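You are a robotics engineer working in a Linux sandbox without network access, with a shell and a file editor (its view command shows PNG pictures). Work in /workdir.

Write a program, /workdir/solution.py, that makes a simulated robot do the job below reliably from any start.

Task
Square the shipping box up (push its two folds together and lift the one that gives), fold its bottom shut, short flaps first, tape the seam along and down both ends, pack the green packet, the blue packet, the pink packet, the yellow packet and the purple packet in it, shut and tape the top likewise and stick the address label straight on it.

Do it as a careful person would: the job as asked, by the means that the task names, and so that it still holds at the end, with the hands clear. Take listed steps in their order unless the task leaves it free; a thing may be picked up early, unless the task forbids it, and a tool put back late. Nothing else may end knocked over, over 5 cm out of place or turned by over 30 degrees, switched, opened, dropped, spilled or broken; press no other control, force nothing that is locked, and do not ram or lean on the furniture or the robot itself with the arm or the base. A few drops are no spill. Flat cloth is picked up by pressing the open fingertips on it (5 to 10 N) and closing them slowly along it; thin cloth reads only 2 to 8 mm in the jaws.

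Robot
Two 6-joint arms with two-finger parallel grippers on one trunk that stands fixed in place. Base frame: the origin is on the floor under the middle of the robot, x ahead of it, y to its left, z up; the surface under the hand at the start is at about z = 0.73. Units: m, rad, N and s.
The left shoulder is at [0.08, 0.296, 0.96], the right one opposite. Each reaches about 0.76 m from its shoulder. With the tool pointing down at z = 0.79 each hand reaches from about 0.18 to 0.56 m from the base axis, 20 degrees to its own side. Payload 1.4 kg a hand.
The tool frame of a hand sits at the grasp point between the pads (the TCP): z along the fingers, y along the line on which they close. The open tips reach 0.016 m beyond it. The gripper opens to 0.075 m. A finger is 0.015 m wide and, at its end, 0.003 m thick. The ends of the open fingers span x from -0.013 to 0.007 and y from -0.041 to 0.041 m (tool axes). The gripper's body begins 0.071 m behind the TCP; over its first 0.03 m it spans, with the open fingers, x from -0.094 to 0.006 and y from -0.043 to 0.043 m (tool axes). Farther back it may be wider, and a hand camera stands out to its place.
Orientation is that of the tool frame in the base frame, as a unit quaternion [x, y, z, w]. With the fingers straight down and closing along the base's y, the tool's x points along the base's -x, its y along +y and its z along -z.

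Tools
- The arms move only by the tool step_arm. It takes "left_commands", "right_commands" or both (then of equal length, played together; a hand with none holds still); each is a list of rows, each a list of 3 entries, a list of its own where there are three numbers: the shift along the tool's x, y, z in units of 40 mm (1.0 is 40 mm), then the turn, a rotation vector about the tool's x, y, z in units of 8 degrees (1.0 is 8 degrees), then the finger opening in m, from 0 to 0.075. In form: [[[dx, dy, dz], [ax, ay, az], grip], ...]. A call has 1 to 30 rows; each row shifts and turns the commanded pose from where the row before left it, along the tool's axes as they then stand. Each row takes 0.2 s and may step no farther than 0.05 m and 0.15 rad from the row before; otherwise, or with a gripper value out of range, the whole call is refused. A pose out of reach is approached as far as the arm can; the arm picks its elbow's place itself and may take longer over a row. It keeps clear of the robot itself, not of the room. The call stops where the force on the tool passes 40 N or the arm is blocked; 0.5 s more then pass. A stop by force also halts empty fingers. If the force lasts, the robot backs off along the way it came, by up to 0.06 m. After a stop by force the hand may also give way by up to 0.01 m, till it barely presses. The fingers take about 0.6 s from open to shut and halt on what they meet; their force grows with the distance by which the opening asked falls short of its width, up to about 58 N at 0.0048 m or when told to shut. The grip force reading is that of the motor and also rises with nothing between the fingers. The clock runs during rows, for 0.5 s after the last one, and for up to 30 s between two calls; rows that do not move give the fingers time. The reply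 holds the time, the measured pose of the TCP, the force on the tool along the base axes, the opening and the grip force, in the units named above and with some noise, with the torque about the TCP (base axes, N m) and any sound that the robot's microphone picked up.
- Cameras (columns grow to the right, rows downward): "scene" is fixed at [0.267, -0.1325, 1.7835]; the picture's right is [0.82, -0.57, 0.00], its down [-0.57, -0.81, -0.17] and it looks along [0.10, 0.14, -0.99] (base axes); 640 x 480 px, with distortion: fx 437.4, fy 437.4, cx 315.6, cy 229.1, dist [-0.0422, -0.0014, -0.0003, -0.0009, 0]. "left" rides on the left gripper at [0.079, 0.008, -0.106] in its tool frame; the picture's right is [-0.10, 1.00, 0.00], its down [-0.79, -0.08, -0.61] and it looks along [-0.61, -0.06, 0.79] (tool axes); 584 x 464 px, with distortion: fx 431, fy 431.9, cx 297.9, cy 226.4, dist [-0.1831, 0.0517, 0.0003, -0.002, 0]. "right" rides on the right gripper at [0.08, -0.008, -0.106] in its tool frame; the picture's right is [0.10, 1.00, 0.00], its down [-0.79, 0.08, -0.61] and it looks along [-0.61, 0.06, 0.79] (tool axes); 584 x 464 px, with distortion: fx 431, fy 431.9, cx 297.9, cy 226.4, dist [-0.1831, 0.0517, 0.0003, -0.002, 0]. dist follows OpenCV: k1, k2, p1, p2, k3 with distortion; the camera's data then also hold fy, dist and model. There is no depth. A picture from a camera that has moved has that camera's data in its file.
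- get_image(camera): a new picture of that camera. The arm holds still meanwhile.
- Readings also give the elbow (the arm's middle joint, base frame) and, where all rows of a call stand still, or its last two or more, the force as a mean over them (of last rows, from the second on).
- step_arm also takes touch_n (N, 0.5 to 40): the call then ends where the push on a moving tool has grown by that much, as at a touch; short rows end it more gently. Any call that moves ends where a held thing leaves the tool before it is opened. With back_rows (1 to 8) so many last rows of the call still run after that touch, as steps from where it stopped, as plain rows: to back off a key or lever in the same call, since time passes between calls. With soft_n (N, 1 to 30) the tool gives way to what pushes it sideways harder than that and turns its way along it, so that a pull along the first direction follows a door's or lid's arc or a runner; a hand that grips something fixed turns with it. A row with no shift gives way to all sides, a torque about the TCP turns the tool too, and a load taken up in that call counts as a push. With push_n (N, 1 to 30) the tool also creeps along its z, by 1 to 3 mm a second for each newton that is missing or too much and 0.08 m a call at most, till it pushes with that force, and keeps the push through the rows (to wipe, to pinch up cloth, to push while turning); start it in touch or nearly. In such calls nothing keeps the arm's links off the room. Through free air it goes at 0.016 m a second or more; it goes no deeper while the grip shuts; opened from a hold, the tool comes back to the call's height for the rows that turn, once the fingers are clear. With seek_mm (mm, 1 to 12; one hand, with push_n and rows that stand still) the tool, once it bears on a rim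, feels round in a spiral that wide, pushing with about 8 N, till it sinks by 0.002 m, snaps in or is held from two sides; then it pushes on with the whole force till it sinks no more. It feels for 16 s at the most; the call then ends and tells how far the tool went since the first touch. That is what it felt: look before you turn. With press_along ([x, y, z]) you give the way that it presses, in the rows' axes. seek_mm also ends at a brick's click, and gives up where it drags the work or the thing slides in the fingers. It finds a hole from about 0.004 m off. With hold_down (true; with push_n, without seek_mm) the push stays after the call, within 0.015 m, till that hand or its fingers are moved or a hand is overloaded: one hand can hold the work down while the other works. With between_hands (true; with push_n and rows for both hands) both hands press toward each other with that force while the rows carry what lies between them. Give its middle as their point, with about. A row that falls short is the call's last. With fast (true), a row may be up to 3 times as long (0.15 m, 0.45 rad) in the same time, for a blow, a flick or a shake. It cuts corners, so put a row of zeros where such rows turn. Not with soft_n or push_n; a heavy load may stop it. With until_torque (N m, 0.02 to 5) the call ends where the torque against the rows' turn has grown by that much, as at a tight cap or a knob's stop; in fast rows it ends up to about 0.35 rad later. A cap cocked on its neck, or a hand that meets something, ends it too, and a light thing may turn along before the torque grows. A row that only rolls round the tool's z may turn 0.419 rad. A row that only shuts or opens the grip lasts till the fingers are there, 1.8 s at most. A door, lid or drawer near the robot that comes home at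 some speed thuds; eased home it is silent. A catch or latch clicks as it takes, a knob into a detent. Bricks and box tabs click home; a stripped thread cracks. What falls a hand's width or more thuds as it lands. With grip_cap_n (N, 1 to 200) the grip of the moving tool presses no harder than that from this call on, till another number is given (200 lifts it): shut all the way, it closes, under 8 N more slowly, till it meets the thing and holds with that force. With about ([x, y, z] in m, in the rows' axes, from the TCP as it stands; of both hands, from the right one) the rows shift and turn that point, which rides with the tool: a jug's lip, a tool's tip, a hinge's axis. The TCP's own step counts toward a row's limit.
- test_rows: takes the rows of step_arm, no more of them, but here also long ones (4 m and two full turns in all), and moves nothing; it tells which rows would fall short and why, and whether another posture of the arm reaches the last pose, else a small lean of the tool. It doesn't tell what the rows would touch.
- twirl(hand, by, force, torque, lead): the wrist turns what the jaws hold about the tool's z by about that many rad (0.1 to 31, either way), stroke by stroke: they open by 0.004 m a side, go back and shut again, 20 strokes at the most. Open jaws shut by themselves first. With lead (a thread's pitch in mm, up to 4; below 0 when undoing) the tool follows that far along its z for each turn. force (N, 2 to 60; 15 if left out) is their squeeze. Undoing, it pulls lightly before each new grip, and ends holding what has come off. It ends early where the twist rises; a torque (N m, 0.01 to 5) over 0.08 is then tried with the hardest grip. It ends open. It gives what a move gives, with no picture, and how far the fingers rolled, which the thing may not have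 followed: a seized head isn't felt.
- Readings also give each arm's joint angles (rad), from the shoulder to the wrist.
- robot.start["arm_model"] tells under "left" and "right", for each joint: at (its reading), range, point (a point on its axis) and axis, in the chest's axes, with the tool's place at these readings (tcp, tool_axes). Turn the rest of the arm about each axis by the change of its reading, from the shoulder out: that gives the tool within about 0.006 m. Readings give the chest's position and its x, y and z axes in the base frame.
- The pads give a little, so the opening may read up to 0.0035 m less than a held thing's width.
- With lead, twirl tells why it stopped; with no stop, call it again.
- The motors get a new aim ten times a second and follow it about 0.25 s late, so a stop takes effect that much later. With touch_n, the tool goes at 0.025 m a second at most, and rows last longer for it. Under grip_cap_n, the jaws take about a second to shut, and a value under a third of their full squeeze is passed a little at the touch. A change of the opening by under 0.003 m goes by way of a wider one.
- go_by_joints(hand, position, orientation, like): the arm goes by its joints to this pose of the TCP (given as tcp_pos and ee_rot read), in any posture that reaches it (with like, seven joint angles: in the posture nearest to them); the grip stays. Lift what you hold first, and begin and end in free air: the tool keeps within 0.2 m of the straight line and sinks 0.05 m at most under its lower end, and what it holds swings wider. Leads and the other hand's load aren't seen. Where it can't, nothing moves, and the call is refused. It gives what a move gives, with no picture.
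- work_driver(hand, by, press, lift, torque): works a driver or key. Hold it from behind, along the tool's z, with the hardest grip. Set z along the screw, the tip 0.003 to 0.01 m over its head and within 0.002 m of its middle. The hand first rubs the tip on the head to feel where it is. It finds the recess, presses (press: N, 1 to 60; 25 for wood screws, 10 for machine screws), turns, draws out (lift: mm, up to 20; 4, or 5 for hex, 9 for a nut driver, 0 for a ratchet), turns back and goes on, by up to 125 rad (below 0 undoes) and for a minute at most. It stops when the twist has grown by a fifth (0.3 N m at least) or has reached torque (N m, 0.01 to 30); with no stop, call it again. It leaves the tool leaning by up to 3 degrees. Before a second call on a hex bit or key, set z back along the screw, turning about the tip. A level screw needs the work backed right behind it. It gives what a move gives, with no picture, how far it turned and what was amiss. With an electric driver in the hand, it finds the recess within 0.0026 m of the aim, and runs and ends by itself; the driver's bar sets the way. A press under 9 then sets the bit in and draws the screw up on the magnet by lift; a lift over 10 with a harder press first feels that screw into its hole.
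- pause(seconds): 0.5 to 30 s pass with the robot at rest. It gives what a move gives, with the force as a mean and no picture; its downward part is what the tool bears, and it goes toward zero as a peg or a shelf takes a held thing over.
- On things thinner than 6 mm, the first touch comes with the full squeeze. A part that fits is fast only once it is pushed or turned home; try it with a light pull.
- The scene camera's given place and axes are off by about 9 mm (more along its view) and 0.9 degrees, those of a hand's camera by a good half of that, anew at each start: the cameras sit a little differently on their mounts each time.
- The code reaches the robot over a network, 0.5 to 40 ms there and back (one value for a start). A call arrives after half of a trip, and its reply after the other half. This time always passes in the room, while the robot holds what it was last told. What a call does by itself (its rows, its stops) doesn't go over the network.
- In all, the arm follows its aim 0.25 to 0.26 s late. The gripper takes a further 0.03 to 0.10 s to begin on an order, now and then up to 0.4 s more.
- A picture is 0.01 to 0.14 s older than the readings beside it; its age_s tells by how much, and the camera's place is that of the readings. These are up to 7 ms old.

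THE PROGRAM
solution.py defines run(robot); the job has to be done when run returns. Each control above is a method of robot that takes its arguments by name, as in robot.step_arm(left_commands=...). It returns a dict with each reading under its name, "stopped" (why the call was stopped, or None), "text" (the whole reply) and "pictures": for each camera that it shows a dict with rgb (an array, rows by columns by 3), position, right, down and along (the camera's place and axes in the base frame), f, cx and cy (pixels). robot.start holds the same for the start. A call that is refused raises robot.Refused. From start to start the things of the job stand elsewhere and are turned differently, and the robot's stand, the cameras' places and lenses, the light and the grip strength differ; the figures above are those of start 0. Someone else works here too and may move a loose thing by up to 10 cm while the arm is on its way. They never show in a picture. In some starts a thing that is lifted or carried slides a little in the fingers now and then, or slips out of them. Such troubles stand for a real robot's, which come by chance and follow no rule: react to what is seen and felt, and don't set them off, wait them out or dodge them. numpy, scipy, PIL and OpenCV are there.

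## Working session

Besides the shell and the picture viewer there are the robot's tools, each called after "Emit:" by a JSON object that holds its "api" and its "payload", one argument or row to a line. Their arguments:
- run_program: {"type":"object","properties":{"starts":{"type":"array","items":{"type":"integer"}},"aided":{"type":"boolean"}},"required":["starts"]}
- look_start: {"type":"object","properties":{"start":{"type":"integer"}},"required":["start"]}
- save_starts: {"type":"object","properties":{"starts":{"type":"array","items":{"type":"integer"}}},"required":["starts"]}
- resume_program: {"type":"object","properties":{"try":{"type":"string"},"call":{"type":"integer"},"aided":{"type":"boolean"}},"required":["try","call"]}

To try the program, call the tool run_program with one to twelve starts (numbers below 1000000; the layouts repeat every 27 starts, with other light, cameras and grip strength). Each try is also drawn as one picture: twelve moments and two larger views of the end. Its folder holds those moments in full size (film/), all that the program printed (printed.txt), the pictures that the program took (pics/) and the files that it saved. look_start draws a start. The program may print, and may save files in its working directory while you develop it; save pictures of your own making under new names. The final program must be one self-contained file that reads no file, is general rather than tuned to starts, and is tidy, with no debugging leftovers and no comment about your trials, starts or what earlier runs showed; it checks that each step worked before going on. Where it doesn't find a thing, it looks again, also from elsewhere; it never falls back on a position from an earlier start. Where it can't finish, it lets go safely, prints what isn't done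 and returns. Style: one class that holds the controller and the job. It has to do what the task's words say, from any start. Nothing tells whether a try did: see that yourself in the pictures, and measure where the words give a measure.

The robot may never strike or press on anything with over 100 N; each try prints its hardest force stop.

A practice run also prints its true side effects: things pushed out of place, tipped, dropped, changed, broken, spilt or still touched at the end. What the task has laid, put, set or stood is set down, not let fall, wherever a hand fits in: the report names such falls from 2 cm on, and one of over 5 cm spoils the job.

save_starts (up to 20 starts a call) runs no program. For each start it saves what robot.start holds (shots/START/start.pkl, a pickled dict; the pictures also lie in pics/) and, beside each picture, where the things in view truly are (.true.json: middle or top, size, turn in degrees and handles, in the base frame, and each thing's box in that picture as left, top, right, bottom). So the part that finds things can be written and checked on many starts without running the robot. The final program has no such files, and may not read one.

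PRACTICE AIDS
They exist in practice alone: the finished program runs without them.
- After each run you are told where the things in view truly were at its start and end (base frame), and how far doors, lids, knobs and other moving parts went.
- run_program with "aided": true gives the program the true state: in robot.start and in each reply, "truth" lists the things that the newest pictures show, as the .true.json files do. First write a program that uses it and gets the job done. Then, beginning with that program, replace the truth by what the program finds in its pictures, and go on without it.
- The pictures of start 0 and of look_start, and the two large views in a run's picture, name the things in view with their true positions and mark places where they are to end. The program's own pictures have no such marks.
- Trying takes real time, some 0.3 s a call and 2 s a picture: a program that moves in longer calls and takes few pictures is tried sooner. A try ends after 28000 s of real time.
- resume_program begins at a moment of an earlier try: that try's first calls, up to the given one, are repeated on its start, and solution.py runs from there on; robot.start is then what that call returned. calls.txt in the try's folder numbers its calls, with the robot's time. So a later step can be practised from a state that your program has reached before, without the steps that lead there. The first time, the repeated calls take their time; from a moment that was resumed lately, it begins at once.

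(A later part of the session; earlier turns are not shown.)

```bash
cd /workdir; ls; wc -l src/*.py dev/*.py; ls runs | tail -40
```

```text
dev
pics
runs
shots
solution.py
src
start0
v
   69 src/00_head.py
  113 src/10_arm.py
  125 src/20_move.py
   32 src/25_room.py
  187 src/30_calib.py
   18 src/40_box.py
   60 dev/ba.py
   42 dev/ba2.py
   49 dev/core.py
   29 dev/dry.py
    3 dev/e1.py
   11 dev/e10.py
   23 dev/e2.py
   13 dev/e3.py
   32 dev/e4.py
    8 dev/e5.py
   18 dev/e6.py
   19 dev/e7.py
    9 dev/e8.py
    4 dev/e9.py
   19 dev/e_cal.py
   45 dev/fitk.py
  163 dev/harness.py
   45 dev/kin.py
  121 dev/lib.py
   12 dev/mk.py
   14 dev/mkcal.py
   17 dev/mont.py
   44 dev/t_anchor.py
   25 dev/t_cal.py
   27 dev/t_fit2.py
   17 dev/t_fric.py
   33 dev/t_poses.py
   29 dev/t_tape.py
   15 dev/t_tape2.py
 1490 total
003_start2
004_start9
005_start16
005_start3
005_start9
006_start16
006_start2
006_start7
006_start9
007_start9
008_start9
009_start9
010_start9
011_start9
012_start9
013_start9
014_start9
015_start9
016_start9
017_start9
018_start9
019_start9
020_start9
021_start9
022_start9
023_start9
024_start9
025_start9
026_start9
027_start9
028_start9
```

```bash
cd /workdir; cat src/00_head.py src/10_arm.py src/20_move.py src/25_room.py
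```

```text
"""Square up, tape, pack, close and label a shipping box with two soft six-joint arms."""
from collections import namedtuple

import cv2
import numpy as np
from scipy.spatial.transform import Rotation

HANDS = ("left", "right")
SIDE = {"left": 1.0, "right": -1.0}
JOINTS = [0, 1, 3, 4, 5, 6]
X, Y, Z = np.eye(3)
OPEN = 0.075
TABLE = 0.73
STIFFNESS = np.array([80.0, 80.0, 80.0, 10.0, 10.0, 10.0])  # N m per rad
MOST_STRAIN = 0.5  # rad by which the aim may be turned beyond the hand
FRICTION = np.array([0.005, 0.012, 0.0125, 0.009, 0.008, 0.007])  # rad by which a joint trails its aim

# Postures (joint readings, the same for both arms): out of the way, and a tour that shows every joint's offset.
PARK = np.array([-0.45, -0.5, 1.9, 1.1, 1.57, 0.0])
TOUR = np.array([[0.0, -0.5, 1.9, 1.2, 1.5, -1.7], [0.7, -0.1, 2.4, 0.1, 2.2, -1.7], [0.9, 0.7, 1.2, 1.1, 2.3, -1.8],
                 [0.7, 0.7, 1.1, 0.9, 1.4, -1.3], [-0.1, 0.7, 1.4, 1.2, 0.8, -0.1], [0.4, 0.0, 2.3, 0.0, 0.8, 1.8],
                 [-0.1, 0.5, 1.4, 1.4, 0.8, 1.8], [0.9, 0.5, 1.1, 1.3, 1.8, 1.6], [0.3, 0.0, 1.7, 1.3, 1.5, 0.3]])

# A waypoint: the TCP, the tool's axes, the opening (None keeps it) and the force (and torque) to push with.
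Way = namedtuple("Way", "place rot opening push", defaults=(None, (0.0, 0.0, 0.0)))

# The box. Its axes run along the seam, from the front wall to the back wall, and from the bottom to the top.
# Walls are in the order left, right, front, back; flaps[0] are the bottom's angles (0 open, 90 shut), flaps[1] the top's.
Box = namedtuple("Box", "centre rot skew flaps")
LENGTH, WIDTH, CARD, FLAP = 0.24, 0.17, 0.0035, 0.086
HALF_HEIGHT = np.array([0.047, 0.047, 0.0505, 0.0505])


def unit(v):
    v = np.asarray(v, float)
    return v / np.linalg.norm(v)


def turn(vector):
    """Rotation matrix of a rotation vector."""
    return cv2.Rodrigues(np.asarray(vector, float))[0]


def about(axis, degrees):
    return turn(unit(axis) * np.radians(degrees))


def turn_of(matrix):
    """Rotation vector of a rotation matrix."""
    return Rotation.from_matrix(matrix).as_rotvec()


def axes(z, y):
    """Tool axes with the fingers along z, closing as nearly as possible along y."""
    z = unit(z)
    y = unit(y - z * np.dot(y, z))
    return np.column_stack([np.cross(y, z), y, z])


def skew(v):
    out = np.zeros(v.shape[:-1] + (3, 3))
    out[..., 2, 1], out[..., 0, 2], out[..., 1, 0] = v[..., 0], v[..., 1], v[..., 2]
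    return out - np.swapaxes(out, -1, -2)


def cross(a, b):
    return a[..., [1, 2, 0]] * b[..., [2, 0, 1]] - a[..., [2, 0, 1]] * b[..., [1, 2, 0]]


class BoxPacker:
    """Controller and job. Poses are true poses in the base frame, joint vectors are as the motors read them."""

    def __init__(self, robot):
        self.robot = robot
        self.state = robot.start
        self.chain, self.offset, self.mount, self.lens = {}, {}, {}, {}
        self.aim, self.goal, self.lead, self.grip = {}, {}, {}, {}
        self.adrift = set()
        self.load = {hand: None for hand in HANDS}
        self.push = {hand: np.zeros(6) for hand in HANDS}
        chest = np.array(self.state["chest position"])
        for hand in HANDS:
            model = self.state["arm_model"][hand]
            axis = np.array(model["axis"])[JOINTS]
            self.chain[hand] = dict(
                at=np.array(model["at"])[JOINTS], range=np.array(model["range"])[JOINTS],
                point=np.array(model["point"])[JOINTS] + chest, axis=axis / np.linalg.norm(axis, axis=1)[:, None],
                tcp=np.array(model["tcp"]) + chest,
                tool=Rotation.from_matrix(np.array(model["tool_axes"]).T).as_matrix())
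            self.offset[hand] = np.zeros(6)
            self.aim[hand] = self.chain[hand]["at"].copy()
            self.goal[hand] = self.aim[hand].copy()
            self.lead[hand] = np.zeros(6)
            self.grip[hand] = OPEN
        for name, picture in self.state["pictures"].items():
            place = np.array(picture["position"])
            rot = Rotation.from_matrix(np.column_stack([picture[k] for k in ("right", "down", "along")])).as_matrix()
            if name in HANDS:
                chain = self.chain[name]
                place, rot = chain["tool"].T @ (place - chain["tcp"]), chain["tool"].T @ rot
            self.mount[name] = (place, rot)
            self.lens[name] = (np.array([[picture["f"], 0, picture["cx"]], [0, picture["fy"], picture["cy"]], [0, 0, 1]]),
                               np.array(picture["dist"], float))

    # ---------------------------------------------------------------- kinematics

    def forward(self, hand, q):
        """TCP, tool axes, and a point and the direction of each joint's axis."""
        chain = self.chain[hand]
        rot, shift = np.eye(3), np.zeros(3)
        points, spins = np.empty((6, 3)), np.empty((6, 3))
        for i in range(6):
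            points[i], spins[i] = rot @ chain["point"][i] + shift, rot @ chain["axis"][i]
            step = turn(spins[i] * (q[i] - chain["at"][i]))
            rot, shift = step @ rot, step @ (shift - points[i]) + points[i]
        return rot @ chain["tcp"] + shift, rot @ chain["tool"], points, spins

    def sag(self, hand, q):
        """How far the links lie from the motors' readings under their own weight and the load."""
        tcp, rot, points, spins = self.forward(hand, q)
        centres = np.vstack([(points[1:5] + points[2:6]) / 2, tcp + rot @ [-0.035, 0, -0.095]])
        masses = np.array([1.3, 0.9, 0.45, 0.35, 0.75])
        if self.load[hand]:
            mass, centre = self.load[hand]
            centres[4] = (centres[4] * masses[4] + (tcp + rot @ centre) * mass) / (masses[4] + mass)
            masses[4] += mass
        torque = np.zeros(6)
        for i in range(1, 6):
            lever = masses[i - 1:] @ (centres[i - 1:] - points[i])
            torque[i] = 9.81 * (spins[i, 1] * lever[0] - spins[i, 0] * lever[1])
        return np.radians(torque * [0, 0.04, 0.04, 0.25, 0.25, 0.25] + 0.15 * np.tanh(torque / 0.05))

    def true_joints(self, hand, q):
        return q + self.offset[hand] + self.sag(hand, q)

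    def pose_at(self, hand, q):
        return self.forward(hand, self.true_joints(hand, q))[:2]

    def joints(self, hand):
        return np.array(self.state[hand + "_joint angles"])[JOINTS]

    def pose(self, hand):
        """Where the hand truly is."""
        return self.pose_at(hand, self.joints(hand))

    def target(self, hand):
        """Where the hand was last sent."""
        return self.pose_at(hand, self.goal[hand])

    def solve(self, hand, place, rot, seed, margin=0.05):
        """Joint readings that put the hand at a pose, near the seed; None if it is out of reach."""
        low, high = self.chain[hand]["range"].T
        weight = np.array([1, 1, 1, 0.25, 0.25, 0.25])
        q = np.array(seed, float)
        for i in range(40):
            if i % 4 == 0:
                bias = self.true_joints(hand, q) - q
            tcp, tool, points, spins = self.forward(hand, q + bias)
            error = np.r_[place - tcp, turn_of(rot @ tool.T)] * weight
            if np.linalg.norm(error) < 1e-4:
                return q
            jac = np.vstack([cross(spins, tcp - points).T, spins.T]) * weight[:, None]
            step = jac.T @ np.linalg.solve(jac @ jac.T + 2e-5 * np.eye(6), error)
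            moved = np.clip(q + step * min(1.0, 0.4 / np.abs(step).max()), low + margin, high - margin)
            if np.abs(moved - q).max() < 1e-5:
                break
            q = moved
        return None

    def posture(self, hand, place, rot, margin=0.05):
        """Elbow-up joint readings for a pose, whatever the arm's present posture."""
        chain = self.chain[hand]
        wrist = place + rot @ [-0.044, 0, -0.165] - chain["point"][0]
        seed = np.array([-SIDE[hand] * np.arctan2(wrist[1], wrist[0]), 0.3, 1.7, 0.0, np.pi / 2, 0.0])
        tool, _, spins = self.forward(hand, seed)[1:]
        seed[3] = np.clip(np.arctan2(np.cross(tool[:, 2], rot[:, 2]) @ spins[3], tool[:, 2] @ rot[:, 2]), -1.4, 1.4)
        tool, _, spins = self.forward(hand, seed)[1:]
        seed[4] += np.clip(np.arctan2(np.cross(tool[:, 2], rot[:, 2]) @ spins[4], tool[:, 2] @ rot[:, 2]), -1.4, 1.4)
        tool, _, spins = self.forward(hand, seed)[1:]
        seed[5] = np.clip(np.arctan2(np.cross(tool[:, 0], rot[:, 0]) @ spins[5], tool[:, 0] @ rot[:, 0]), -2.0, 2.0)
        return self.solve(hand, place, rot, seed, margin)

    # ---------------------------------------------------------------- motion

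    def wrench_map(self, hand, q):
        """Joint torques per force and torque at the TCP, and the wrench that bears the hand's load."""
        tcp, rot, points, spins = self.forward(hand, q + self.offset[hand])
        mass, centre = self.load[hand] or (0.0, np.zeros(3))
        weight = 9.81 * mass * Z
        return np.hstack([cross(spins, tcp - points), spins]), np.r_[weight, cross(rot @ centre, weight)]

    def effort(self, hand):
        """The force with which the hand pushes, from how far its joints trail their aim."""
        q = self.joints(hand)
        jac, load = self.wrench_map(hand, q)
        torque = STIFFNESS * (self.aim[hand] - q - 0.7 * self.lead[hand]) - jac @ load
        trust = 1 / (STIFFNESS * FRICTION)
        return np.linalg.lstsq(jac[:, :3] * trust[:, None], torque * trust, rcond=None)[0]

    def send(self, tracks, **options):
        """Play tracks (hand -> a row each of joints, opening and push). False if the robot stopped early."""
        count = max(len(track) for track in tracks.values())
        for first in range(0, count, 30):
            commands = {}
            for hand, track in tracks.items():
                place, rot = self.forward(hand, self.aim[hand])[:2]
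                low, high = self.chain[hand]["range"].T
                rows = []
                for i in range(first, min(count, first + 30)):
                    q, self.grip[hand], self.push[hand] = track[min(i, len(track) - 1)]
                    self.lead[hand] = np.clip(self.lead[hand] + 4 * (q - self.goal[hand]), -FRICTION, FRICTION)
                    jac, load = self.wrench_map(hand, q)
                    strain = jac @ (self.push[hand] + load) / STIFFNESS
                    strain *= min(1.0, MOST_STRAIN / (np.linalg.norm(jac[:, 3:].T @ strain) + 1e-9))
                    aim = np.clip(q + self.lead[hand] + strain, low + 0.02, high - 0.02)
                    while True:
                        new_place, new_rot = self.forward(hand, aim)[:2]
                        shift, twist = rot.T @ (new_place - place), turn_of(rot.T @ new_rot)
                        if np.linalg.norm(shift) < 0.049 and np.linalg.norm(twist) < 0.148:
                            break
                        aim = aim + 0.15 * (self.aim[hand] - aim)
                    self.goal[hand], self.aim[hand] = q, aim
                    rows.append([(shift / 0.04).tolist(), (np.degrees(twist) / 8).tolist(), float(self.grip[hand])])
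                    place, rot = new_place, new_rot
                commands[hand + "_commands"] = rows
            self.state = self.robot.step_arm(**commands, **options)
            if self.state["stopped"] or "out of reach" in self.state["text"]:
                for hand in tracks:
                    self.goal[hand], self.aim[hand] = self.joints(hand), self.joints(hand)
                    self.lead[hand], self.push[hand] = np.zeros(6), np.zeros(6)
                self.adrift |= set(tracks)
                return False
        return True

    def resync(self):
        """After a stop the robot's aim is known only roughly. In free air, set it anew."""
        for hand in sorted(self.adrift):
            place, rot = self.forward(hand, self.aim[hand])[:2]
            try:
                self.state = self.robot.go_by_joints(hand=hand, position=place.tolist(),
                                                     orientation=Rotation.from_matrix(rot).as_quat().tolist(),
                                                     like=self.state[hand + "_joint angles"])
                self.adrift.discard(hand)
            except self.robot.Refused:
                pass

    @staticmethod
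    def rows_between(a, b, speed):
        """How many rows it takes from one pose to another."""
        return max(np.linalg.norm(b[0] - a[0]) / min(0.034, speed * 0.2),
                   np.linalg.norm(turn_of(a[1].T @ b[1])) / min(0.095, speed * 0.8 + 0.02))

    def swing(self, speed=0.2, **goals):
        """Go to joint readings on straight lines in joint space."""
        self.resync()
        count = 1
        for hand, q in goals.items():
            poses = [self.forward(hand, self.goal[hand] + (q - self.goal[hand]) * s) for s in np.linspace(0, 1, 9)]
            count = max(count, int(np.ceil(8 * max(self.rows_between(a, b, speed) for a, b in zip(poses, poses[1:])))))
        return self.send({hand: [(self.goal[hand] + (q - self.goal[hand]) * (i + 1) / count, self.grip[hand], np.zeros(6))
                                 for i in range(count)] for hand, q in goals.items()})

    def plan(self, routes, speed=0.1, seeds=None):
        """Tracks along straight lines through waypoints; None if out of reach."""
        q = {hand: (seeds or self.goal)[hand] for hand in routes}
        here = {hand: Way(*self.pose_at(hand, q[hand]), self.grip[hand], self.push[hand]) for hand in routes}
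        tracks = {hand: [] for hand in routes}
        for k in range(max(len(route) for route in routes.values())):
            there, count = {}, 1
            for hand, route in routes.items():
                way = Way(*route[min(k, len(route) - 1)])
                there[hand] = way._replace(opening=here[hand].opening if way.opening is None else way.opening,
                                           push=np.r_[way.push, np.zeros(3)][:6])
                count = max(count, self.rows_between(here[hand], way, speed),
                            np.linalg.norm((there[hand].push - here[hand].push)[:3]) / (1 + 10 * speed))
            count = int(np.ceil(count))
            for hand in routes:
                a, b = here[hand], there[hand]
                twist = turn_of(a.rot.T @ b.rot)
                for s in np.arange(1, count + 1) / count:
                    step = self.solve(hand, a.place + (b.place - a.place) * s, a.rot @ turn(twist * s), q[hand])
                    if step is None or np.abs(step - q[hand]).max() > 0.45:
                        return None
                    q[hand] = step
                    tracks[hand].append((step, b.opening, a.push + (b.push - a.push) * s))
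            here = there
        return tracks

    def move(self, speed=0.1, wait=0, options=None, **routes):
        """Move one hand or both through a waypoint or a list of them."""
        tracks = self.plan({hand: route if isinstance(route, list) else [route] for hand, route in routes.items()}, speed)
        if tracks is None:
            raise RuntimeError("a pose is out of reach")
        return self.send({hand: track + track[-1:] * wait for hand, track in tracks.items()}, **(options or {}))

    def fingers(self, wait=3, options=None, **openings):
        return self.send({hand: [(self.goal[hand], opening, self.push[hand])] * wait for hand, opening in openings.items()},
                         **(options or {}))

    def reach(self, speed=0.2, **ways):
        """Swing to waypoints in free air."""
        goals = {hand: self.posture(hand, *way[:2]) for hand, way in ways.items()}
        if any(q is None for q in goals.values()):
            raise RuntimeError("a pose is out of reach")
        self.grip.update({hand: way[2] for hand, way in ways.items() if Way(*way).opening is not None})
        return self.swing(speed, **goals)

    # ---------------------------------------------------------------- clearance

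    @staticmethod
    def hand_shape(opening):
        """Points on the surface of a gripper and its camera, in the tool frame."""
        points = []
        for z in np.arange(0.015, -0.06, -0.008):
            back = np.interp(-z, [-0.015, 0, 0.02, 0.04, 0.055], [0.006, 0.019, 0.038, 0.06, 0.092])
            thick = np.interp(-z, [-0.015, 0, 0.02, 0.04, 0.055], [0.002, 0.005, 0.012, 0.022, 0.028])
            for x in np.linspace(0.005, -back, 2 + int(back / 0.012)):
                points += [(x, s * (opening / 2 + y), z) for s in (1, -1) for y in (0, thick)]
        wide = max(0.047, opening / 2 + 0.028)
        points += [(x, y, z) for x in np.linspace(0.006, -0.094, 7) for y in np.linspace(-wide, wide, 7) for z in (-0.064, -0.09)]
        points += [(-0.045 + 0.032 * np.cos(a), 0.032 * np.sin(a), z) for a in np.arange(0, 6.28, 0.63)
                   for z in np.arange(-0.1, -0.22, -0.02)]
        points += [(x, 0, -0.125) for x in np.arange(0, 0.06, 0.015)]
        points += [(x, y, z) for x in (0.06, 0.08, 0.1) for y in (-0.025, 0, 0.025) for z in (-0.1, -0.12, -0.145)]
        return np.array(points)

    @staticmethod
    def gaps(points, blocks):
        """Signed distance of each point from the nearest block (centre, axes, half sizes)."""
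        nearest = np.full(points.shape[:-1], 1.0)
        for centre, rot, half in blocks:
            beyond = np.abs((points - centre) @ rot) - half
            nearest = np.minimum(nearest, np.linalg.norm(np.maximum(beyond, 0), axis=-1) + np.minimum(beyond.max(-1), 0))
        return nearest

    def clearance(self, place, rot, opening, blocks, skip=0.0):
        """Room between a gripper and the blocks, leaving out so much of the fingertips."""
        shape = self.hand_shape(opening)
        return self.gaps(place + shape[shape[:, 2] <= 0.0151 - skip] @ rot.T, blocks).min()
```

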